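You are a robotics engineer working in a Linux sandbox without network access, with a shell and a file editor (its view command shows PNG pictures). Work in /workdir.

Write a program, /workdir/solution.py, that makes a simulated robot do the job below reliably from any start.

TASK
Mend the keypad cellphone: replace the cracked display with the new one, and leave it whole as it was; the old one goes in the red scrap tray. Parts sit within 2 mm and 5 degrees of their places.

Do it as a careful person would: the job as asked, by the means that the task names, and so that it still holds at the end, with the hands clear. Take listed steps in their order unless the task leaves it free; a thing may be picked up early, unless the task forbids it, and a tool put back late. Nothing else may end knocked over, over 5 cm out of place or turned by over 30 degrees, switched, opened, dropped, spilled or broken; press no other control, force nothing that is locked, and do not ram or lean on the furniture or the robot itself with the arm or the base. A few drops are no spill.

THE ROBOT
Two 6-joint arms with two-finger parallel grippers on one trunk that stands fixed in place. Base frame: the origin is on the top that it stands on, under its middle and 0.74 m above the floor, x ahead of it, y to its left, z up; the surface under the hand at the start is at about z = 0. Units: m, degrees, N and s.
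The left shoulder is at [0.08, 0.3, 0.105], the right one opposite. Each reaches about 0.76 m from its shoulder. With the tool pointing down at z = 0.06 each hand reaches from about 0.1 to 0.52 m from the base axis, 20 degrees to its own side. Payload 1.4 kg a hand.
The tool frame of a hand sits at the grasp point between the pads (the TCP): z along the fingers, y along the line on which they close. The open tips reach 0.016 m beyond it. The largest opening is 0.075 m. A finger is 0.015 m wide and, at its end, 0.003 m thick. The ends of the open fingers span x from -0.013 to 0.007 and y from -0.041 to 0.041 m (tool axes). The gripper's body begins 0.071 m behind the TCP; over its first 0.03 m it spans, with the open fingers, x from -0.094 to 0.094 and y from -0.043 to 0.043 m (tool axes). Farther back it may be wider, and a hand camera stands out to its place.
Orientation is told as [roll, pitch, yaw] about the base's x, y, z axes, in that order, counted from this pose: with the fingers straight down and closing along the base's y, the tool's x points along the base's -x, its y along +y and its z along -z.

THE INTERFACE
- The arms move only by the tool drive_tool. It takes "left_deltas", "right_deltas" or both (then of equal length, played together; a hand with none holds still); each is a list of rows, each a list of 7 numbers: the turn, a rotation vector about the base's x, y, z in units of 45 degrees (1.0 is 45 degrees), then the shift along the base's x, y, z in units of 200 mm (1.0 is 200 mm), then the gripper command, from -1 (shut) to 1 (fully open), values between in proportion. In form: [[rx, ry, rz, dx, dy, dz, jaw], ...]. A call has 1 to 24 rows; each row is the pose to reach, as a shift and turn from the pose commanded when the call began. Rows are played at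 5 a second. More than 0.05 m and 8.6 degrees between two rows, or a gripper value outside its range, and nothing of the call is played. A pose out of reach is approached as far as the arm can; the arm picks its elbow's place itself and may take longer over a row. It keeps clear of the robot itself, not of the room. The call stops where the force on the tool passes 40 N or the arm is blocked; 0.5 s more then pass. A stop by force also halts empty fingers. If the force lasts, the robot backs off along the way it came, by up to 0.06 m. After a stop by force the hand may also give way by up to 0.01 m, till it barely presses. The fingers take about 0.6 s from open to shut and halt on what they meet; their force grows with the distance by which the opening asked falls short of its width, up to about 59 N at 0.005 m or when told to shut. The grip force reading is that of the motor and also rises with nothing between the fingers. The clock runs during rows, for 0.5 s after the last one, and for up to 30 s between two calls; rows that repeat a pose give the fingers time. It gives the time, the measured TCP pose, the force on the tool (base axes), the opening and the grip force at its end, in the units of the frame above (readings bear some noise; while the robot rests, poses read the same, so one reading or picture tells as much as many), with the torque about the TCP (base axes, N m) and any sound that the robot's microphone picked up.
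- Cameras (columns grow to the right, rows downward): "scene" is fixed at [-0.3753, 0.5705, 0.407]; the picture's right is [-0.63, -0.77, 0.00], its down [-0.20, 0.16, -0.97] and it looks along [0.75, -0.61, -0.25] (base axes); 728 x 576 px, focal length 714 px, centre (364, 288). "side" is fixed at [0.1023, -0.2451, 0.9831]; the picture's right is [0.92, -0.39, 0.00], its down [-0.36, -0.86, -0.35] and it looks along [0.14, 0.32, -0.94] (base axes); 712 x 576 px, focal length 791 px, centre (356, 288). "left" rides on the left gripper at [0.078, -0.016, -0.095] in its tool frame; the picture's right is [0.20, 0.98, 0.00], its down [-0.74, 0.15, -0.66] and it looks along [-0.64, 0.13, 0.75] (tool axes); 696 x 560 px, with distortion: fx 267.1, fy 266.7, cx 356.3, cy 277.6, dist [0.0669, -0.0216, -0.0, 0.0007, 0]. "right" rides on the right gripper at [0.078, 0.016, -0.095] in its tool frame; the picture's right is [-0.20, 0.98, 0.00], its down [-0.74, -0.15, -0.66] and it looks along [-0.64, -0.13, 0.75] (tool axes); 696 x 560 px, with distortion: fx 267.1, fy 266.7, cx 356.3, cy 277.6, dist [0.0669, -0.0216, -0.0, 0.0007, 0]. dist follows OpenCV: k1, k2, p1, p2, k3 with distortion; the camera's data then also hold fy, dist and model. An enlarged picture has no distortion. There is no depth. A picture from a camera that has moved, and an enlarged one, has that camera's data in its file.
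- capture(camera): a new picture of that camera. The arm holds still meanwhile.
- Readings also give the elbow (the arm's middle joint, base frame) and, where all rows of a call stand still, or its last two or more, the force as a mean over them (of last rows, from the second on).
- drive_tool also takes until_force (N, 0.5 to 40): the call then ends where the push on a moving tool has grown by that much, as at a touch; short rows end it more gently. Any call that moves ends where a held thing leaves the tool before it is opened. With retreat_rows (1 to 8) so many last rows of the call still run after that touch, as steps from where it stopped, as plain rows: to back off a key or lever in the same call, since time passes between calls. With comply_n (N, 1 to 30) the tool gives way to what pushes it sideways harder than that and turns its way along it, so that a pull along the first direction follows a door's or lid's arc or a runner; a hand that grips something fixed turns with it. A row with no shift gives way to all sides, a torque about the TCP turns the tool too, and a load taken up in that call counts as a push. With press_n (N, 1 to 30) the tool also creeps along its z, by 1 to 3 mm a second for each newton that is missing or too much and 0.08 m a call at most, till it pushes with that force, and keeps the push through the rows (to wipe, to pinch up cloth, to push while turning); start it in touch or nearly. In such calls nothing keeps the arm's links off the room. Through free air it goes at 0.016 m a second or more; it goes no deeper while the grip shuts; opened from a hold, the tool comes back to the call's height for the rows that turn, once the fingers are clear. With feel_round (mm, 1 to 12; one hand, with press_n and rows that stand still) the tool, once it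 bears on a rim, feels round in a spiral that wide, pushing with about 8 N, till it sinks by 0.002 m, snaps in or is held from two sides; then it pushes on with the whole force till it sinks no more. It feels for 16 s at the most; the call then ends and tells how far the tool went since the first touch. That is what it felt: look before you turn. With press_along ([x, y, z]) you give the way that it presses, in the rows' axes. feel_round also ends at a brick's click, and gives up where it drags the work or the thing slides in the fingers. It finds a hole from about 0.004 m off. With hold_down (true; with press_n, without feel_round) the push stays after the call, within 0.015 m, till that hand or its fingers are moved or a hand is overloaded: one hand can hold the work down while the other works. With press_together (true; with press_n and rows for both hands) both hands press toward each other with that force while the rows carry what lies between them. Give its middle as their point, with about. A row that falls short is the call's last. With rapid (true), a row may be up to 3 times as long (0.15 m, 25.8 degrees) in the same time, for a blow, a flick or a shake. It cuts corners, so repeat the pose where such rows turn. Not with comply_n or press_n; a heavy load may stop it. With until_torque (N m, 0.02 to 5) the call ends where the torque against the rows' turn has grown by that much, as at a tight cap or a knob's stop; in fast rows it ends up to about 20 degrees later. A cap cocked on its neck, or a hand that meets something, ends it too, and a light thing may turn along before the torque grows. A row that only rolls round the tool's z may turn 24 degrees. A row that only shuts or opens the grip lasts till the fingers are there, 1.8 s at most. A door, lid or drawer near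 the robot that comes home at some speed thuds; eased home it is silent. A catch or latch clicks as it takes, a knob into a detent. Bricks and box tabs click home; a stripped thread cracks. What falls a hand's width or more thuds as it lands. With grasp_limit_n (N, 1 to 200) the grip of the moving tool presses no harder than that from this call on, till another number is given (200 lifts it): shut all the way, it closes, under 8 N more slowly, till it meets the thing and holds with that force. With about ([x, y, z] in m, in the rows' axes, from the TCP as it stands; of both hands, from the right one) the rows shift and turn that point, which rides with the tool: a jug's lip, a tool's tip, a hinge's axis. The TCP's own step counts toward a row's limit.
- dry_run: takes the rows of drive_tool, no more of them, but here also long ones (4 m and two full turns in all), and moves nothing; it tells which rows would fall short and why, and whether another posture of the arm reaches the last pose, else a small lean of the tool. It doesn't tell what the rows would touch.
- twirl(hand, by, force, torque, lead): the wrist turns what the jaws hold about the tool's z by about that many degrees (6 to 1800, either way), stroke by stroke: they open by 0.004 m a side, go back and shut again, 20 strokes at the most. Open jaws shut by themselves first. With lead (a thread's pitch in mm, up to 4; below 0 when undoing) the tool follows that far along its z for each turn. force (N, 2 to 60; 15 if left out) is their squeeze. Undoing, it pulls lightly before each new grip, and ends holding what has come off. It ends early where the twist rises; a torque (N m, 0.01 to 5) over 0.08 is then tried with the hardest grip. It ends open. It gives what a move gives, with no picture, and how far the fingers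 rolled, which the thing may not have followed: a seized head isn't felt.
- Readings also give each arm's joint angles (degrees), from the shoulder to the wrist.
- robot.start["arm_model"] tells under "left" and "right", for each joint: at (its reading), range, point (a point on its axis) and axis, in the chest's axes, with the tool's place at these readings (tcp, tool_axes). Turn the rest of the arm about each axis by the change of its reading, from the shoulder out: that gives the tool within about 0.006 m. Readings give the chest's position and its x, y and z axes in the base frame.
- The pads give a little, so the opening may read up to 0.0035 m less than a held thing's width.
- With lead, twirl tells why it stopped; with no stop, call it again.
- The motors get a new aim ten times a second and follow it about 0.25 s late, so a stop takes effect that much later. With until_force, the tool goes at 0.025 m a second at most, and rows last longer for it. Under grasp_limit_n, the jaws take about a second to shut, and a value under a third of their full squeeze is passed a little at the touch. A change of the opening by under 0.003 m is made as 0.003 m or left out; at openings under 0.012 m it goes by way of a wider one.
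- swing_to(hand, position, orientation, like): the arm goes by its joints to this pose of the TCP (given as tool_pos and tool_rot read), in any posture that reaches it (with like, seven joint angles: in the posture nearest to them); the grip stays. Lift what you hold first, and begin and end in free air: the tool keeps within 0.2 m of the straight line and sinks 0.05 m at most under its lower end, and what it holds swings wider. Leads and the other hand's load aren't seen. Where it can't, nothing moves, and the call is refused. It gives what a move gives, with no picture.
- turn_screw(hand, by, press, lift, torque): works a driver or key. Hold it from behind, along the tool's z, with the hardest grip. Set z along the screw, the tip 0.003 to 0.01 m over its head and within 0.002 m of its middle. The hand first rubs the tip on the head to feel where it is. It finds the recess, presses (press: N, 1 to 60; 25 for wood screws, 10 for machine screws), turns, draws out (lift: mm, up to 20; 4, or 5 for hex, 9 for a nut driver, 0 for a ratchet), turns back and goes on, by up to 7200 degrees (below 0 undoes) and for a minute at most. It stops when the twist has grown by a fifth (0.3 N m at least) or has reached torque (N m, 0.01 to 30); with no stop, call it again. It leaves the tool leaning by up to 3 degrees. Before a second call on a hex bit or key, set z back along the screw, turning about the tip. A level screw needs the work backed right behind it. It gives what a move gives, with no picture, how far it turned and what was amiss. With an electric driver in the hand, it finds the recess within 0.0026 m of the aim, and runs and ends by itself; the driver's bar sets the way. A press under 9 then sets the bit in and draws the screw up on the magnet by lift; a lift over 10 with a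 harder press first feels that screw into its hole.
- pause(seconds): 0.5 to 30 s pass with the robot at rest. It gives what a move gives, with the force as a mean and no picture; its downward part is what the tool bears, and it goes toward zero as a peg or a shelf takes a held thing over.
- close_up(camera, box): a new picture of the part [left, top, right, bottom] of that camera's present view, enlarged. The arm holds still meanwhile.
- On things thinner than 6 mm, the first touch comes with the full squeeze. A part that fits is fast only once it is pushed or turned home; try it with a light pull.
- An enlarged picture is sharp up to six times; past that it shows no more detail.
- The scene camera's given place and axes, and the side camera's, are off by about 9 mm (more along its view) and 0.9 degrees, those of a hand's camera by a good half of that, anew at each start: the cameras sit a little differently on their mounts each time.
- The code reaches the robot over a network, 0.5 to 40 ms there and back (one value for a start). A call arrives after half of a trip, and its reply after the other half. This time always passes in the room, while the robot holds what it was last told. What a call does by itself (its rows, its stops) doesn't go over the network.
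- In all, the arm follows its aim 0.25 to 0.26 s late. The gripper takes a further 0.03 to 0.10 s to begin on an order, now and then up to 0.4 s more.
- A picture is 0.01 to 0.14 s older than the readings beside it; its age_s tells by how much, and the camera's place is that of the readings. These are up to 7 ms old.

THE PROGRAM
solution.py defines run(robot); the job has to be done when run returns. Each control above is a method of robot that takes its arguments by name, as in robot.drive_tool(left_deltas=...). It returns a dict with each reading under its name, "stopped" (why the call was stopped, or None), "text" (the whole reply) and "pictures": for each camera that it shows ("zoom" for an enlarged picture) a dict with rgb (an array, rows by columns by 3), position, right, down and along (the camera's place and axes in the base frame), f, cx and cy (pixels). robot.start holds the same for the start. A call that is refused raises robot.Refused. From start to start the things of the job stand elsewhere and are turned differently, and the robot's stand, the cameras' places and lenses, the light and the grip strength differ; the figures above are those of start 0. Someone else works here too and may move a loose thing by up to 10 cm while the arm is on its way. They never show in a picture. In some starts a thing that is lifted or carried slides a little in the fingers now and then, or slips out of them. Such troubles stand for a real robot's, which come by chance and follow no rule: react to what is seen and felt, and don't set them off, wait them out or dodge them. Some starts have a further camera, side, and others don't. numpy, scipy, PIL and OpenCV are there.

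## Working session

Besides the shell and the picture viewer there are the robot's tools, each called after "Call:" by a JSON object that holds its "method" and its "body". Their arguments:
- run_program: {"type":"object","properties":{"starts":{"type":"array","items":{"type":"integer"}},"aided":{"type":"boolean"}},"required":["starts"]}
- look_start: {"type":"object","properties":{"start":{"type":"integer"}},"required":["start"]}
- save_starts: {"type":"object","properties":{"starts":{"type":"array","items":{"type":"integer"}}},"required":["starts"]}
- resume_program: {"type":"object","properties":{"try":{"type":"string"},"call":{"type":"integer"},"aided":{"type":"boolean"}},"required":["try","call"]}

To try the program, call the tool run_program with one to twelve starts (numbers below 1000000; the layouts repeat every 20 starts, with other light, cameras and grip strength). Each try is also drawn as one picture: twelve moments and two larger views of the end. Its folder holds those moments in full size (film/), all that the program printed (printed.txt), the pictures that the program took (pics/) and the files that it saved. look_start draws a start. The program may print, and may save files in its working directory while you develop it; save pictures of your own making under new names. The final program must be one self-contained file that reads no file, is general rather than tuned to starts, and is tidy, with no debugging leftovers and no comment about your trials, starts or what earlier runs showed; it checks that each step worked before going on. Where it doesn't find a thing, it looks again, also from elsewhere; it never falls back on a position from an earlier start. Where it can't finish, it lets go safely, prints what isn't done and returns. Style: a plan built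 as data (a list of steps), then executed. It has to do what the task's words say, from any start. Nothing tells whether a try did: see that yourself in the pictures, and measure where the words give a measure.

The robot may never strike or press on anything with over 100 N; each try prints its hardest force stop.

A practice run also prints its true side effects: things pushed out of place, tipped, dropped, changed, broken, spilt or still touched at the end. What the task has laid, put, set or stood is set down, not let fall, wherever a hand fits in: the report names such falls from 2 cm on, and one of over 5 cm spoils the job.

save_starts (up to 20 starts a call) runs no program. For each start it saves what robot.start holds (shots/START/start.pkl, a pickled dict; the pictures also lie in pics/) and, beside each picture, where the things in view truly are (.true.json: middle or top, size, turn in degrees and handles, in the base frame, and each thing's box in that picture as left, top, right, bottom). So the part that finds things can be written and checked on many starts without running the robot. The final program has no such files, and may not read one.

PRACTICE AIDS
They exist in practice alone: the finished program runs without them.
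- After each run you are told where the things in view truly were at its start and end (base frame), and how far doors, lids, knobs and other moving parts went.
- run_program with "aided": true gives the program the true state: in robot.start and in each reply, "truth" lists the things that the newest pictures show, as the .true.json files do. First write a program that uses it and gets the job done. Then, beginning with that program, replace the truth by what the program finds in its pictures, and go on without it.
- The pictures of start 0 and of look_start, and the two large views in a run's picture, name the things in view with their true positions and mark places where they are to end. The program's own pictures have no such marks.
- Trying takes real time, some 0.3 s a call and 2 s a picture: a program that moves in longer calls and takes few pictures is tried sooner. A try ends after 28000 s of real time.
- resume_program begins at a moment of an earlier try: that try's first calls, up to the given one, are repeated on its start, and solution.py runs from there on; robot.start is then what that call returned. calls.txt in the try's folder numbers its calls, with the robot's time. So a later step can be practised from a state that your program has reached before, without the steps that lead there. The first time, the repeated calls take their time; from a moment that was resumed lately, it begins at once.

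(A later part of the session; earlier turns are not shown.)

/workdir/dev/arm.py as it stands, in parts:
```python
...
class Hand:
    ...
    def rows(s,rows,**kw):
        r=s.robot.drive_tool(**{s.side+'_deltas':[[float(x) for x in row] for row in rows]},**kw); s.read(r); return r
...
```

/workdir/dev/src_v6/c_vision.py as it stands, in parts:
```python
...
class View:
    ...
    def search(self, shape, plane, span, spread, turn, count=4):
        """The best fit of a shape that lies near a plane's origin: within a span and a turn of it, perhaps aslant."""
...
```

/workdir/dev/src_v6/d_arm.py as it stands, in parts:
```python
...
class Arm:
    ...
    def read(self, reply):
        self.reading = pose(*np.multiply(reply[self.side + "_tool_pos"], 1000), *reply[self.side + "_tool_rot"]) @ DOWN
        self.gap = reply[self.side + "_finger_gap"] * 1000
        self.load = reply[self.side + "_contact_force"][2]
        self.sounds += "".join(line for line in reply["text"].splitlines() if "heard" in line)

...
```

Call:
{"method": "run_program", "body": {"starts": [122,125,127,130,131,111,81250], "aided": true}}

```text
start 122: the program ran to its end; ended at 619 s after 389 calls; force stops 0; side effects: none; picture: runs/042_start122/film.png
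truly, at the start (base frame, m): new display middle [0.167, -0.149, 0.014], turned -127.0 degrees; grey chassis middle [0.355, 0.01, 0.031], turned -90.0 degrees; red back cover middle [0.355, 0.01, 0.035], turned -90.0 degrees; scrap top [0.415, -0.22, 0.004], turned -90.0 degrees; red scrap tray middle [0.415, -0.22, 0.013], turned -90.0 degrees; ribbed parts rest middle [0.35, 0.235, 0.006], turned -90.0 degrees; leaflet middle [0.579, 0.1, 0.133], turned -91.0 degrees; spare part rest middle [0.167, -0.149, 0.006], turned -127.0 degrees
truly, at the end (base frame, m): new display middle [0.355, -0.008, 0.025], turned -90.0 degrees; long green board middle [0.355, 0.01, 0.029], turned -90.0 degrees; white battery middle [0.355, 0.007, 0.034], turned -90.0 degrees; grey chassis middle [0.355, 0.01, 0.031], turned -90.0 degrees; red back cover middle [0.355, 0.01, 0.035], turned -90.0 degrees; cracked display middle [0.418, -0.22, 0.006], turned 90.0 degrees; scrap top [0.415, -0.22, 0.004], turned -90.0 degrees; ribbed parts rest middle [0.35, 0.235, 0.006], turned -90.0 degrees; red scrap tray middle [0.415, -0.22, 0.013], turned -90.0 degrees; spare part rest middle [0.167, -0.149, 0.006], turned -127.0 degrees; leaflet middle [0.579, 0.1, 0.133], turned -91.0 degrees
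162 discard cracked display !! the cracked display is not where it was
The new display is in, the phone is whole again, and the cracked display lies in the scrap tray.
calls 389 t 619.1 cpu 71

start 125: the program ran to its end; ended at 644 s after 411 calls; force stops 0; side effects: none; picture: runs/042_start125/film.png
truly, at the start (base frame, m): new display middle [0.183, -0.111, 0.014], turned -90.0 degrees; grey chassis middle [0.355, 0.01, 0.031], turned -90.0 degrees; red back cover middle [0.355, 0.01, 0.035], turned -90.0 degrees; scrap top [0.415, -0.22, 0.004], turned -90.0 degrees; ribbed parts rest middle [0.35, 0.235, 0.006], turned -90.0 degrees; red scrap tray middle [0.415, -0.22, 0.013], turned -90.0 degrees; spare part rest middle [0.183, -0.111, 0.006], turned -90.0 degrees; leaflet middle [0.594, 0.021, 0.133], turned -95.0 degrees
truly, at the end (base frame, m): new display middle [0.355, -0.008, 0.025], turned -90.0 degrees; long green board middle [0.355, 0.01, 0.029], turned -90.0 degrees; white battery middle [0.355, 0.007, 0.034], turned -90.0 degrees; grey chassis middle [0.355, 0.01, 0.031], turned -90.0 degrees; red back cover middle [0.355, 0.01, 0.035], turned -90.0 degrees; cracked display middle [0.418, -0.223, 0.006], turned 90.0 degrees; scrap top [0.416, -0.22, 0.004], turned -90.0 degrees; ribbed parts rest middle [0.35, 0.235, 0.006], turned -90.0 degrees; red scrap tray middle [0.416, -0.22, 0.013], turned -90.0 degrees; spare part rest middle [0.183, -0.111, 0.006], turned -90.0 degrees; leaflet middle [0.594, 0.021, 0.133], turned -95.0 degrees
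123 put_aside board  !! the board slipped from the fingers
185 discard cracked display !! the cracked display is not where it was
The new display is in, the phone is whole again, and the cracked display lies in the scrap tray.
calls 411 t 643.7 cpu 70

start 127: the program ran to its end; ended at 580 s after 380 calls; force stops 0; side effects: none; picture: runs/042_start127/film.png
truly, at the start (base frame, m): new display middle [0.203, -0.103, 0.014], turned -60.0 degrees; grey chassis middle [0.355, 0.06, 0.031], turned -90.0 degrees; red back cover middle [0.355, 0.06, 0.035], turned -90.0 degrees; scrap top [0.415, -0.17, 0.004], turned -90.0 degrees; ribbed parts rest middle [0.35, 0.285, 0.006], turned -90.0 degrees; red scrap tray middle [0.415, -0.17, 0.013], turned -90.0 degrees; spare part rest middle [0.203, -0.103, 0.006], turned -60.0 degrees; leaflet middle [0.648, 0.113, 0.133], turned -92.0 degrees
truly, at the end (base frame, m): new display middle [0.355, 0.042, 0.025], turned -90.0 degrees; grey chassis middle [0.355, 0.06, 0.031], turned -89.0 degrees; red back cover middle [0.355, 0.06, 0.035], turned -90.0 degrees; cracked display middle [0.417, -0.17, 0.006], turned 90.0 degrees; scrap top [0.415, -0.17, 0.004], turned -90.0 degrees; ribbed parts rest middle [0.35, 0.285, 0.006], turned -90.0 degrees; red scrap tray middle [0.415, -0.17, 0.013], turned -90.0 degrees; spare part rest middle [0.203, -0.103, 0.006], turned -60.0 degrees; leaflet middle [0.648, 0.113, 0.133], turned -92.0 degrees
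The new display is in, the phone is whole again, and the cracked display lies in the scrap tray.
calls 380 t 580.5 cpu 65

start 130: the program ran to its end; ended at 612 s after 383 calls; force stops 0; side effects: none; picture: runs/042_start130/film.png
truly, at the start (base frame, m): new display middle [0.184, -0.141, 0.014], turned -119.0 degrees; grey chassis middle [0.305, 0.06, 0.031], turned -90.0 degrees; red back cover middle [0.305, 0.06, 0.035], turned -90.0 degrees; scrap top [0.365, -0.17, 0.004], turned -90.0 degrees; ribbed parts rest middle [0.3, 0.285, 0.006], turned -90.0 degrees; red scrap tray middle [0.365, -0.17, 0.013], turned -90.0 degrees; leaflet middle [0.558, 0.136, 0.133], turned -91.0 degrees; spare part rest middle [0.184, -0.141, 0.006], turned -119.0 degrees
truly, at the end (base frame, m): new display middle [0.305, 0.042, 0.025], turned -90.0 degrees; grey chassis middle [0.305, 0.06, 0.031], turned -90.0 degrees; red back cover middle [0.305, 0.06, 0.035], turned -90.0 degrees; cracked display middle [0.367, -0.171, 0.006], turned 90.0 degrees; scrap top [0.366, -0.17, 0.004], turned -90.0 degrees; ribbed parts rest middle [0.3, 0.285, 0.006], turned -90.0 degrees; red scrap tray middle [0.366, -0.17, 0.013], turned -90.0 degrees; spare part rest middle [0.184, -0.141, 0.006], turned -119.0 degrees; leaflet middle [0.558, 0.136, 0.133], turned -91.0 degrees
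The new display is in, the phone is whole again, and the cracked display lies in the scrap tray.
calls 383 t 612.2 cpu 62

start 131: the program ran to its end; ended at 603 s after 388 calls; force stops 0; side effects: none; picture: runs/042_start131/film.png
truly, at the start (base frame, m): new display middle [0.285, -0.15, 0.014], turned -76.0 degrees; grey chassis middle [0.355, 0.01, 0.031], turned -90.0 degrees; red back cover middle [0.355, 0.01, 0.035], turned -90.0 degrees; scrap top [0.415, -0.22, 0.004], turned -90.0 degrees; red scrap tray middle [0.415, -0.22, 0.013], turned -90.0 degrees; ribbed parts rest middle [0.35, 0.235, 0.006], turned -90.0 degrees; spare part rest middle [0.285, -0.15, 0.006], turned -76.0 degrees; leaflet middle [0.606, 0.131, 0.133], turned -98.0 degrees
truly, at the end (base frame, m): new display middle [0.355, -0.008, 0.025], turned -90.0 degrees; grey chassis middle [0.355, 0.01, 0.031], turned -89.0 degrees; red back cover middle [0.355, 0.01, 0.035], turned -90.0 degrees; cracked display middle [0.416, -0.221, 0.006], turned 90.0 degrees; scrap top [0.416, -0.22, 0.004], turned -90.0 degrees; ribbed parts rest middle [0.35, 0.235, 0.006], turned -90.0 degrees; red scrap tray middle [0.416, -0.22, 0.013], turned -90.0 degrees; spare part rest middle [0.285, -0.15, 0.006], turned -76.0 degrees; leaflet middle [0.606, 0.131, 0.133], turned -98.0 degrees
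The new display is in, the phone is whole again, and the cracked display lies in the scrap tray.
calls 388 t 602.9 cpu 66

start 111: the program ran to its end; ended at 652 s after 430 calls; force stops 0; side effects: none; picture: runs/042_start111/film.png
truly, at the start (base frame, m): new display middle [0.285, -0.15, 0.014], turned -76.0 degrees; grey chassis middle [0.355, 0.01, 0.031], turned -90.0 degrees; red back cover middle [0.355, 0.01, 0.035], turned -90.0 degrees; scrap top [0.415, -0.22, 0.004], turned -90.0 degrees; red scrap tray middle [0.415, -0.22, 0.013], turned -90.0 degrees; ribbed parts rest middle [0.35, 0.235, 0.006], turned -90.0 degrees; spare part rest middle [0.285, -0.15, 0.006], turned -76.0 degrees; leaflet middle [0.606, 0.131, 0.133], turned -98.0 degrees
truly, at the end (base frame, m): new display middle [0.355, -0.008, 0.025], turned -90.0 degrees; long green board middle [0.356, 0.01, 0.029], turned -90.0 degrees; grey chassis middle [0.355, 0.01, 0.031], turned -90.0 degrees; red back cover middle [0.355, 0.01, 0.035], turned -90.0 degrees; cracked display middle [0.417, -0.221, 0.006], turned 90.0 degrees; scrap top [0.415, -0.22, 0.004], turned -90.0 degrees; ribbed parts rest middle [0.35, 0.235, 0.006], turned -90.0 degrees; red scrap tray middle [0.415, -0.22, 0.013], turned -90.0 degrees; spare part rest middle [0.285, -0.15, 0.006], turned -76.0 degrees; leaflet middle [0.606, 0.131, 0.133], turned -98.0 degrees
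131 put_aside board  !! the board slipped from the fingers
146 put_aside board  !! the board slipped from the fingers
The new display is in, the phone is whole again, and the cracked display lies in the scrap tray.
calls 430 t 651.5 cpu 69

start 81250: the program ran to its end; ended at 626 s after 395 calls; force stops 0; side effects: none; picture: runs/042_start81250/film.png
truly, at the start (base frame, m): new display middle [0.184, -0.141, 0.014], turned -119.0 degrees; grey chassis middle [0.305, 0.06, 0.031], turned -90.0 degrees; red back cover middle [0.305, 0.06, 0.035], turned -90.0 degrees; scrap top [0.365, -0.17, 0.004], turned -90.0 degrees; ribbed parts rest middle [0.3, 0.285, 0.006], turned -90.0 degrees; red scrap tray middle [0.365, -0.17, 0.013], turned -90.0 degrees; leaflet middle [0.558, 0.136, 0.133], turned -91.0 degrees; spare part rest middle [0.184, -0.141, 0.006], turned -119.0 degrees
truly, at the end (base frame, m): new display middle [0.305, 0.042, 0.025], turned -90.0 degrees; grey chassis middle [0.305, 0.06, 0.031], turned -90.0 degrees; red back cover middle [0.305, 0.06, 0.035], turned -90.0 degrees; cracked display middle [0.367, -0.172, 0.006], turned 90.0 degrees; scrap top [0.365, -0.17, 0.004], turned -90.0 degrees; ribbed parts rest middle [0.3, 0.285, 0.006], turned -90.0 degrees; red scrap tray middle [0.365, -0.17, 0.013], turned -90.0 degrees; spare part rest middle [0.184, -0.141, 0.006], turned -119.0 degrees; leaflet middle [0.558, 0.136, 0.133], turned -91.0 degrees
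The new display is in, the phone is whole again, and the cracked display lies in the scrap tray.
calls 395 t 626.2 cpu 62
```

```bash
cd /workdir && python3 dev/digest.py 042 | cut -c1-260; for s in 122:162 125:185; do n=${s%:*}; c=${s#*:}; echo "== $n"; awk -v c=$c '$1>=c-6 && $1<=c+6' runs/042_start$n/log.txt | grep -v truth | cut -c1-190; done
```

```text
111 tilt 2 grasp 3 3 9 1 1 1 6 2 3 3 2 3 3 3 | guide 3+1 3+1 2+1 5+1 3+1 | seat 0.3/1.0 0.5/0.7 0.2/0.7 0.8/0.4 1.1/1.0 | low | 131:board slipped from the fingers 146:board slipped from the fingers
122 tilt 7 grasp 2 3 3 1 3 0 5 2 2 2 2 2 2 | guide 2+1 1+1 3+2 3+1 3+1 | seat 0.6/0.5 0.5/0.4 1.1/1.2 1.0/0.7 0.8/1.4 | low crac4 | 162:cracked display is not where it was
125 tilt 4 grasp 2 2 7 1 1 4 0 2 2 3 2 3 3 2 | guide 5+1 3+1 2+1 3+1 3+1 | seat 1.1/0.1 0.7/1.8 0.1/1.1 0.4/1.2 0.6/0.8 | low crac1 | 123:board slipped from the fingers 185:cracked display is not where it was
127 tilt 2 grasp 2 8 3 2 2 2 2 2 2 3 3 3 | guide 1+1 1+1 2+1 4+1 6+1 | seat 0.3/1.5 0.2/1.0 0.7/0.7 0.3/1.0 0.7/0.6 | low phon60 ribb64 |
130 tilt 1 grasp 2 3 3 2 3 2 2 3 2 2 4 4 | guide 4+1 2+1 3+1 4+1 5+1 | seat 0.5/0.9 0.6/0.6 0.2/0.7 1.5/1.0 1.1/0.7 | low |
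131 tilt 3 grasp 3 3 4 2 2 3 3 3 2 3 3 2 | guide 4+2 3+1 2+1 3+1 4+1 | seat 0.7/1.1 0.8/0.8 0.3/1.4 0.2/1.1 0.7/0.8 | low ribb64 |
81250 tilt 1 grasp 3 8 4 2 2 2 3 2 2 4 2 3 | guide 3+1 3+1 3+1 5+1 5+1 | seat 0.9/0.9 1.1/1.0 0.3/0.4 1.1/1.5 0.3/1.2 | low |
== 122
 156    l 5x[0.00 0.00 46.73 -0.00 0.00 -0.00]  T [261.30 3.10 80.67 0.54 -8.50 -93.79] F [-0.8, -0.5, -2.4] gap 47.1  
 157    l 22x[64.60 343.99 47.90 3.39 -2.76 43.45]  T [327.00 346.30 130.37 6.29 -4.68 -49.37] F [2.7, -0.9, 1.8] gap 47.1  
 158    r 20x[-95.29 321.73 -50.97 -0.12 -0.37 37.09]  T [260.58 -3.44 80.67 0.17 -0.40 86.70] F [-2.1, -3.9, -1.1] gap 41.0  
 159   search q159 cracked display 0.97/162 moved [-2.94 12.46 0.11 -0.62 -0.02 3.14] at [273.68 0.38 0.29 -0.40 0.20 -90.57] 0.4s
 160    r 5x[13.23 3.76 -0.67 -0.23 0.29 2.73]  T [272.88 3.16 79.17 0.14 -0.32 88.30] F [-1.3, -3.5, -0.8] gap 41.0  
 161    r 5x[1.04 -2.90 -45.48 -0.13 0.29 1.13]  T [274.58 -1.74 34.87 0.41 0.26 89.70] F [-0.4, -0.7, 1.1] gap 41.0  
 162   search q162 cracked display 0.04/170 moved [-8.99 5.96 7.77 -11.81 -0.11 178.93] at [279.79 9.28 8.04 -11.40 -0.30 88.36] 0.4s
 162 !! Lost('the cracked display is not where it was')
 162 == recover  t=258.3
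 163    r 5x[-0.00 0.00 45.13 0.00 0.00 0.00]  T [275.48 -1.24 76.87 0.41 0.06 89.70] F [-0.4, -0.7, -1.9] gap 41.0  
 163 -- find_again cracked display t=260.4
 163 -- find cracked display   t=260.4
 164    r 5x[0.00 0.00 3.13 0.00 0.00 0.00]  T [275.58 -0.74 80.17 0.41 0.06 89.70] F [-0.4, -1.0, -1.4] gap 41.0  
 165    r 8x[-35.55 -49.57 50.10 0.69 0.16 26.72]  T [240.48 -49.84 131.77 -0.21 -0.66 116.40] F [1.3, 2.8, 1.6] gap 41.0  
 166   search q166 cracked display 0.20/162 moved [-49.38 72.70 13.39 0.50 -0.34 116.23] at [197.31 -126.40 13.39 0.50 -0.34 -127.37] 0.5s
 166   search q166 cracked display 0.24/162 moved [-51.64 68.99 10.73 6.36 -9.01 -66.62] at [201.64 -126.77 24.73 6.36 -9.01 49.78] 0.6s
 166   search q166 cracked display 0.24/162 moved [-51.66 68.96 -3.17 5.99 -8.98 -66.52] at [201.68 -126.78 24.83 5.99 -8.98 49.88] 0.6s
 167    r 8x[80.62 -84.66 -1.50 0.03 0.32 -24.98]  T [319.98 -135.84 129.87 0.18 -0.56 91.50] F [-0.2, 0.2, -0.1] gap 41.0  
 168   search q168 cracked display 0.16/185 moved [12.61 120.19 14.97 1.67 0.18 -39.02] at [199.49 -126.38 14.97 1.67 0.18 52.48] 0.5s
 168   search q168 cracked display 0.24/185 moved [12.33 119.87 0.91 4.88 0.65 -38.87] at [199.82 -126.65 14.91 4.88 0.65 52.63] 0.5s
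 168   search q168 cracked display 0.33/185 moved [8.46 114.62 -15.21 -17.44 3.47 140.21] at [205.17 -130.38 12.79 -17.44 3.47 -128.29] 0.5s
== 125
 179    l 5x[0.00 0.00 46.49 -0.00 0.00 -0.00]  T [250.40 0.20 80.81 0.02 -0.55 -88.53] F [-0.2, 0.4, -1.8] gap 47.0  
 180    l 22x[75.40 346.79 47.20 4.22 0.94 38.50]  T [325.90 345.30 129.21 -1.36 2.82 -49.22] F [3.3, -0.6, 1.3] gap 47.0  
 181    r 23x[-69.78 366.70 -49.46 2.98 -0.49 41.70]  T [251.41 -2.17 81.26 -0.34 0.20 91.70] F [-2.1, -5.5, -0.9] gap 40.9  
 182   search q182 cracked display 0.97/191 moved [-1.01 -1.96 0.90 0.30 -0.22 -0.54] at [248.74 1.82 1.30 0.25 -0.12 -89.14] 0.2s
 183    r 5x[-2.75 4.03 -1.26 0.09 0.16 -0.83]  T [250.21 3.73 80.06 -0.20 -0.09 90.90] F [-2.7, -5.0, -0.7] gap 40.9  
 184    r 5x[-1.62 -1.84 -45.36 -0.21 -0.04 -0.04]  T [248.41 1.43 35.66 -0.11 0.11 90.80] F [0.6, 0.3, 1.5] gap 40.9  
 185   search q185 cracked display 0.01/162 moved [0.00 1.15 0.33 0.02 -0.01 0.10] at [249.88 1.84 1.63 0.26 -0.12 -89.03] 0.4s
 185 !! Lost('the cracked display is not where it was')
 185 == recover  t=290.3
 186    r 5x[0.00 -0.00 44.34 0.00 -0.00 0.00]  T [248.11 2.13 75.16 -0.01 0.31 90.80] F [1.3, -0.6, -0.9] gap 40.9  
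 186 -- find_again cracked display t=292.3
 186 -- find cracked display   t=292.3
 187    r 5x[0.00 0.00 4.84 0.00 0.00 -0.00]  T [248.41 2.63 80.46 -0.01 0.21 90.80] F [0.5, 0.9, -2.2] gap 40.9  
 188    r 8x[-54.02 -89.49 47.80 -2.08 -0.44 27.70]  T [191.51 -85.27 130.16 1.39 1.33 117.51] F [0.8, 3.2, 0.9] gap 40.9  
 189   search q189 cracked display 0.87/162 moved [-43.78 -70.32 -0.75 0.24 -1.70 151.88] at [274.11 -91.63 -0.75 0.24 -1.70 -90.62] 0.4s
 189   search q189 cracked display 0.89/162 moved [-44.01 -69.83 -13.63 0.23 -1.41 151.79] at [273.77 -92.06 0.37 0.23 -1.41 -90.71] 0.4s
 189   search q189 cracked display 0.89/162 moved [-43.95 -69.99 -27.98 0.32 -1.57 151.77] at [273.89 -91.93 0.02 0.32 -1.57 -90.73] 0.4s
 190   search q190 cracked display 1.00/162 moved [0.37 -0.16 0.60 -0.36 1.74 0.39] at [273.61 -92.41 0.98 -0.15 0.32 -90.31] 0.3s
 190 == discard cracked display t=296.0
 190 -- pick_up cracked display right t=296.0
 190 -- grasp right cracked display cracked display t=296.0
 191    r 8x[82.14 -7.23 -50.16 2.00 -0.26 -27.81]  T [273.61 -96.07 81.16 -0.07 0.52 90.99] F [-1.9, -2.9, -1.1] gap 40.9  
```

```bash
cd /workdir && for s in 125:123 111:131 111:146; do n=${s%:*}; c=${s#*:}; echo "== $n"; awk -v c=$c '$1>=c-6 && $1<=c' runs/042_start$n/log.txt | grep -v truth | cut -c1-200; done
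```

```text
== 125
 117   search q117 phone 0.82/627 moved [0.11 0.49 -0.61 0.40 -0.12 0.13] at [351.06 2.70 -0.61 0.40 -0.12 -88.48] 0.8s
 118    l 10x[1.59 -0.96 -11.60 -0.64 -0.83 0.04]  T [350.30 20.60 50.30 0.06 0.62 -88.20] F [0.7, -0.7, 1.7] gap 24.9  
 119   track q119 phone 0.83/613 moved [-0.63 0.41 0.39 0.02 -0.15 0.20] at [351.02 3.47 0.39 0.02 -0.15 -88.27] 0.1s
 120    l 20x[0.00 0.00 -11.75 0.00 0.00 0.00] {'until_force': 5} T [350.40 20.40 44.05 0.03 0.87 -88.30] F [-0.3, -0.6, 2.0] gap 24.9 stopped in row 13 (left hand): the force on the tool changed by a
 121    l 20x[0.00 0.00 -11.75 0.00 0.00 0.00] {'until_force': 5} T [350.90 20.30 44.35 0.14 0.77 -88.20] F [-2.5, 2.3, -0.7] gap 24.9 stopped in row 2 (left hand): the force on the tool changed by as
 122    l 3x[0.00 0.00 -1.20 0.00 0.00 0.00] {'grasp_limit_n': 20} T [351.10 19.50 44.95 0.04 0.57 -88.20] F [0.5, -0.9, 3.7] gap 17.1  
 123    l 7x[-1.08 1.04 16.00 0.00 0.00 0.00]  SEAT [-0.15 -0.52 9.66 -0.10 -0.20 0.00] F [-0.4, -0.2, -1.0] gap 0.0 stopped in row 6 (left hand): the held thing left the tool; the commanded pose is n
 123 !! Lost('the board slipped from the fingers')
 123 == recover  t=192.0
== 111
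 125   search q125 phone 0.91/607 moved [-0.31 0.40 -0.14 0.15 -0.09 0.10] at [355.09 12.89 -0.14 0.15 -0.09 -90.49] 0.7s
 126    l 10x[1.70 -1.74 -9.15 -0.71 -0.36 -0.03]  T [356.20 31.50 51.57 0.37 0.64 -89.89] F [-1.3, 0.0, 1.0] gap 25.2  
 127   track q127 phone 0.91/613 moved [-0.75 0.64 -0.11 -0.02 -0.07 0.11] at [355.58 13.73 -0.11 -0.02 -0.07 -90.38] 0.1s
 128    l 20x[0.00 0.00 -13.50 0.00 0.00 0.00] {'until_force': 5} T [356.10 32.00 44.40 0.39 0.81 -89.89] F [-0.6, 0.5, 2.3] gap 25.2 stopped in row 13 (left hand): the force on the tool changed by as
 129    l 20x[0.00 0.00 -13.50 0.00 0.00 0.00] {'until_force': 5} T [356.00 31.90 44.50 0.39 0.71 -89.89] F [-0.4, 1.0, 1.5] gap 25.2 stopped in row 3 (left hand): the force on the tool changed by as 
 130    l 3x[0.00 0.00 -1.20 0.00 0.00 0.00] {'grasp_limit_n': 20} T [355.70 32.20 44.50 0.19 0.71 -89.79] F [-0.3, 0.0, 0.5] gap 17.3  
 131    l 7x[-1.11 1.01 16.00 0.00 0.00 0.00]  SEAT [1.46 -0.43 13.16 0.10 -0.20 -0.21] F [1.3, -0.8, -1.7] gap 5.8 stopped in row 7 (left hand): the held thing left the tool; the commanded pose is no
 131 !! Lost('the board slipped from the fingers')
 131 == recover  t=196.5
== 111
 140   search q140 board 0.99/267 moved [0.75 -1.05 0.06 0.00 -0.01 -0.12] at [354.37 13.15 27.09 0.08 0.13 -90.57] 0.4s
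 141    l 10x[0.05 -1.93 -11.88 -0.33 -0.05 -0.03]  T [353.80 30.30 49.10 -0.20 0.20 -90.01] F [-1.0, 0.5, 1.0] gap 24.8  
 142   track q142 board 1.00/249 moved [-0.39 0.82 0.03 -0.08 -0.09 0.13] at [355.19 13.54 27.12 0.01 0.04 -90.44] 0.0s
 143    l 20x[0.00 0.00 -10.77 0.00 0.00 0.00] {'until_force': 5} T [353.90 29.00 44.80 -0.10 0.20 -90.11] F [-3.1, 3.8, -0.1] gap 24.8 stopped in row 16 (left hand): the force on the tool changed by 
 144    l 20x[0.00 0.00 -10.77 0.00 0.00 0.00] {'until_force': 5} T [353.50 29.00 44.60 -0.10 0.20 -90.21] F [-3.4, 3.1, -0.9] gap 24.8 stopped in row 6 (left hand): the force on the tool changed by a
 145    l 3x[0.00 0.00 -1.20 0.00 0.00 0.00] {'grasp_limit_n': 20} T [354.80 29.90 44.30 -0.00 0.11 -90.11] F [3.6, -4.5, 5.9] gap 17.3  
 146    l 7x[-1.11 1.01 16.00 0.00 0.00 0.00]  SEAT [1.00 -2.49 12.85 -0.19 -0.07 -0.17] F [-1.4, 1.8, -2.2] gap 0.0 stopped in row 7 (left hand): the held thing left the tool; the commanded pose is n
 146 !! Lost('the board slipped from the fingers')
 146 == recover  t=220.9
```

```bash
cd /workdir && python3 - <<'E'
import glob,re,collections
C=collections.Counter(); rows=[]; n=0
for f in sorted(glob.glob('runs/0[234]*_start*/log.txt')):
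    if int(f.split('/')[1][:3])<20: continue
    L=open(f).read().split('\n'); n+=1
    for i,l in enumerate(L):
        if '!!' in l and ('slipped' in l or 'between' in l or 'in the hand' in l):
            p=L[i-1]; stage='lift' if ' 7x[' in p and '16.00' in p else 'other'
            m=re.search(r"the (.*?) (slipped|was not|is not)",l); C[m[1],m[2],stage]+=1
            if m[1]=='board':
                j=max(k for k in range(i) if 'grasp_limit' in L[k]); t=re.search(r' T \[(.*?)\] F (\[.*?\]) gap (\S+)',L[j])
                rows.append((f.split('/')[1],l.split()[0],m[2],stage,t and t[1][:22],t and t[2]))
print(n,'runs'); [print(k,v) for k,v in sorted(C.items())]; [print(*r) for r in rows]
E
```

```text
115 runs
('back cover', 'slipped', 'other') 1
('battery', 'slipped', 'other') 2
('board', 'slipped', 'lift') 7
('board', 'slipped', 'other') 11
('board', 'was not', 'other') 1
('chassis', 'slipped', 'other') 1
('cracked display', 'slipped', 'other') 17
('new display', 'slipped', 'other') 2
('new display', 'was not', 'other') 2
020_start28 233 slipped other 300.90 337.10 27.67 -0 [1.1, -0.3, 4.8]
020_start33 252 slipped other 250.70 339.30 26.26 0. [2.4, 0.9, 1.4]
020_start39 123 slipped other 356.20 90.10 42.17 -0. [2.4, -3.7, 4.6]
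020_start39 143 slipped other 363.50 99.90 41.97 -0. [-2.0, 1.3, 2.1]
023_start54 245 slipped lift 354.90 350.80 29.66 0. [1.8, -0.1, 3.3]
024_start43 131 slipped other 358.80 177.10 43.87 -0 [-3.0, 1.4, 3.6]
025_start56 125 slipped other 315.40 86.20 43.99 -0. [-1.9, -0.7, 4.7]
026_start71 139 was not other 354.80 29.20 45.66 0.0 [2.9, -3.9, 5.9]
027_start77 127 slipped other 305.50 84.20 43.87 -0. [0.8, -0.4, 5.0]
027_start78 135 slipped lift 360.30 21.70 43.54 -0. [-1.5, 1.1, 0.3]
027_start80 458 slipped other 299.10 355.80 28.20 -0 [1.9, -0.5, 5.1]
028_start80 254 slipped other 300.40 355.10 27.83 -0 [1.8, -0.7, 8.4]
030_start97 234 slipped lift 296.80 305.50 25.56 -0 [-0.1, -1.2, 4.0]
031_start102 118 slipped lift 369.30 45.10 45.04 -0. [-4.0, 3.7, 0.4]
031_start98 125 slipped other 360.80 23.70 43.41 0.1 [-1.3, -1.0, 1.0]
032_start113 124 slipped other 251.10 121.70 43.85 0. [-0.9, 0.9, 5.0]
042_start111 131 slipped lift 355.70 32.20 44.50 0.1 [-0.3, 0.0, 0.5]
042_start111 146 slipped lift 354.80 29.90 44.30 -0. [3.6, -4.5, 5.9]
042_start125 123 slipped lift 351.10 19.50 44.95 0.0 [0.5, -0.9, 3.7]
```

```bash
cd /workdir && grep -n -A16 "^def board" src/b_shapes.py; grep -n -A14 "^def gripper" src/b_shapes.py; python3 - <<'E'
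import glob,re,numpy as np
np.set_printoptions(precision=2,suppress=True,linewidth=200)
H=[]
for f in sorted(glob.glob('runs/0[234]*_start*/log.txt')):
    if int(f.split('/')[1][:3])<24: continue
    L=open(f).read().split('\n')
    for i,l in enumerate(L):
        if 'HOLD board' in l:
            h=np.array(re.search(r'\[(.*?)\]',l)[1].split(),float)
            nxt=next((x for x in L[i+1:] if 'HOLD' in x or '!!' in x or 'SEATED' in x or ' == ' in x),'')
            H.append([*h,'board' in nxt and '!!' in nxt])
H=np.array(H); print(len(H)); print(np.percentile(H[:,:6],[2,10,50,90,98],axis=0)); print(H[H[:,6]>0])
E
```

```text
170:def board():
171-    shape = Shape().edge(slab(107.1, 42.05, 7), 1, ANY).solid(slab(107, 42, 7.5), 0, 0.9)
172-    for shield in (box(5.95, 40.05, -15.05, 15.05), box(-30.1, -4.1, -9.05, 8.95)):
173-        shape.edge(shield, 2.75, LIGHT, step=1.5)
174-    shape.edge(box(-26, -10, -6, 6), 2.75, YELLOW, step=1.5)
175-    return shape.edge(disc(48, 14, 3.05), 1, LIGHT).edge(disc(-48, 14, 3.05), 1, LIGHT)
176-
177-
178-def chassis():
179-    body, rim = box(-56.1, 56.1, -23.35, 23.5, 8.7), box(-54.5, 54.3, -21.8, 21.8, 7.5, 2)
180-    shape = Shape().block(body, 0.25, 6.95, ANY, step=2.5).edge(body, 6.95, LIGHT, NEAR, step=2.5)
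181-    for end in ([(-24.7, 21.8), *rim[3:9], (-24.7, -21.8)], [(29.2, -21.8), *rim[9:], *rim[:3], (29.2, 21.8)]):
182-        shape.edge(end, 12.1, ANY, FAR, step=2.5, sides=range(7)).edge(end, 12.1, LIGHT, NEAR, sides=range(7))
183-        shape.edge(end, 12.1, LIGHT, sides=[7]).solid(end, 7, 12.1)
184-    for x, y in itertools.product((-24.5, 19), (-22, 17.4)):
185-        shape.solid(box(x, x + 10, y, y + 4.6), 7, 12.1)
186-    shape.edge(box(-15.6, 20.5, -11, 11.1), 7.1, LIGHT, step=1.5)
101:def gripper(gap):
102-    """The fingers and the body of a hand, in its tool's frame."""
103-    shape = Shape()
104-    for side in (1, -1):
105-        def at(x, out, z):
106-            return x, side * (gap / 2 + out), z
107-
108-        def section(z, back, thickness):
109-            return [at(x, out, z) for x in (6.5, back) for out in (0, thickness)]
110-
111-        shape.segment(at(6.5, 2.91, 14), at(6.5, 6.85, -8), (0, side, 0), DARK, 14)
112-        shape.segment(at(6.5, 8.5, -14), at(6.5, 15, -29.5), (0, side, 0), DARK, 10)
113-        shape.segment(at(5, 0, 15.3), at(-4, 0, 15.3), (0, -side, 0), DARK, 8, NEAR)
114-        shape.segment(at(-5.94, 0, 14), at(-23.5, 0.3, -6), (0, -side, 0), DARK, 12, NEAR)
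115-        shape.segment(at(6, 1.1, 16), at(6, 2, 16), (0, 0, 1), DARK, 4)
191
[[-1.92 -0.11 -0.38 -0.35 -4.04 -0.55]
 [-1.4  -0.04 -0.3  -0.28 -0.5  -0.37]
 [-0.56  0.03 -0.11 -0.1   0.03  0.  ]
 [ 0.47  0.09  0.13  0.16  0.49  0.33]
 [ 1.21  0.14  0.42  0.46  0.91  0.53]]
[[-0.05 -0.   -0.05 -0.02 -0.07 -0.42  1.  ]
 [ 0.21  0.09 -0.07 -0.16 -0.03  0.08  1.  ]
 [ 0.39  0.09 -0.44 -0.07 -0.27 -0.22  1.  ]
 [-1.1   0.02 -0.22 -0.14  0.45 -0.39  1.  ]
 [-1.01  0.06 -0.22 -0.23  0.24 -0.1   1.  ]
 [ 0.23  0.02 -0.17  0.02 -0.3  -0.05  1.  ]
 [-0.5   0.01 -0.13  0.03 -0.38 -0.11  1.  ]]
```

```bash
cd /workdir && for d in runs/042_start*; do echo $d $(grep -c "bring_near" $d/log.txt) $(grep "HOLD new display" $d/log.txt | sed 's/.*display \[/[/; s/ tilt.*//' | tr '\n' ' '); done; python3 dev/shut.py 42 | head -6; cat src/[a-y]_*.py > solution.py && cp solution.py dev/final_v7.py && rm -rf dev/src_v7 && cp -r src dev/src_v7 && python3 -m py_compile solution.py && awk 'length>120' solution.py | wc -l && diff dev/final_v6.py solution.py
```

```text
runs/042_start111 1 [-0.22 -0.54 -0.90 2.56 -0.13 -0.01] [-0.19 0.10 -0.39 -0.70 0.26 0.05]
runs/042_start122 1 [-0.31 0.16 -0.71 -0.13 1.11 179.93] [-1.16 0.10 -0.48 -0.19 -8.04 -0.39]
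runs/042_start125 1 [0.08 0.67 -0.75 -0.47 -3.89 -179.93] [0.49 -0.04 -1.02 0.31 -0.44 -0.14]
runs/042_start127 1 [0.46 -0.16 -0.95 0.87 -0.21 0.12] [-0.90 0.14 -0.17 -0.64 -0.04 -0.26]
runs/042_start130 1 [0.36 0.19 -0.76 0.23 -0.72 -179.85] [-0.12 -0.06 0.08 0.21 -0.29 0.33]
runs/042_start131 1 [-0.27 0.10 -0.39 0.06 -0.17 0.01] [-0.53 0.14 -0.69 -0.61 0.12 0.02]
runs/042_start81250 1 [1.27 -0.32 -1.67 -0.00 1.93 -179.93] [-0.34 -0.07 -1.19 0.16 -0.28 0.17]
70
0 250 18 n 2.7 Fr -0.2 0.8 dr [-0.81 -0.46 -0.01  0.3   0.44] dz [-0.98 -0.76 -0.25 -0.07  0.08]
250 320 6 n 2.8 Fr 0.1 0.5 dr [-0.55 -0.39 -0.09  0.35  0.47] dz [-0.69 -0.6  -0.4  -0.3  -0.3 ]
320 380 29 n 2.9 Fr 0.2 1.1 dr [-0.71 -0.42 -0.01  0.98  1.13] dz [-1.29 -0.94 -0.2  -0.    0.1 ]
380 430 16 n 3.7 Fr 3.4 1.8 dr [-0.3  -0.23  0.22  0.91  1.39] dz [-1.24 -0.8  -0.2   0.4   0.99]
430 600 1 n 5.0 Fr -0.3 0.0 dr [-0.94 -0.94 -0.94 -0.94 -0.94] dz [-0.9 -0.9 -0.9 -0.9 -0.9]
0
794a795
> STRETCHED = 420  # beyond this radius a hand shifts as its fingers shut
1104a1106,1111
>     def bring_near(self, part):
>         """Have the right hand pass a part on, if the left is so far away that it might push it off its rest."""
>         if self.holder(part) or self.left.polar(part.frame)[1] > STRETCHED:
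>             self.obtain(part, self.right)
>             self.lay(self.right, self.left)
> 
1225a1233
>     ("bring_near", "new display"),
```

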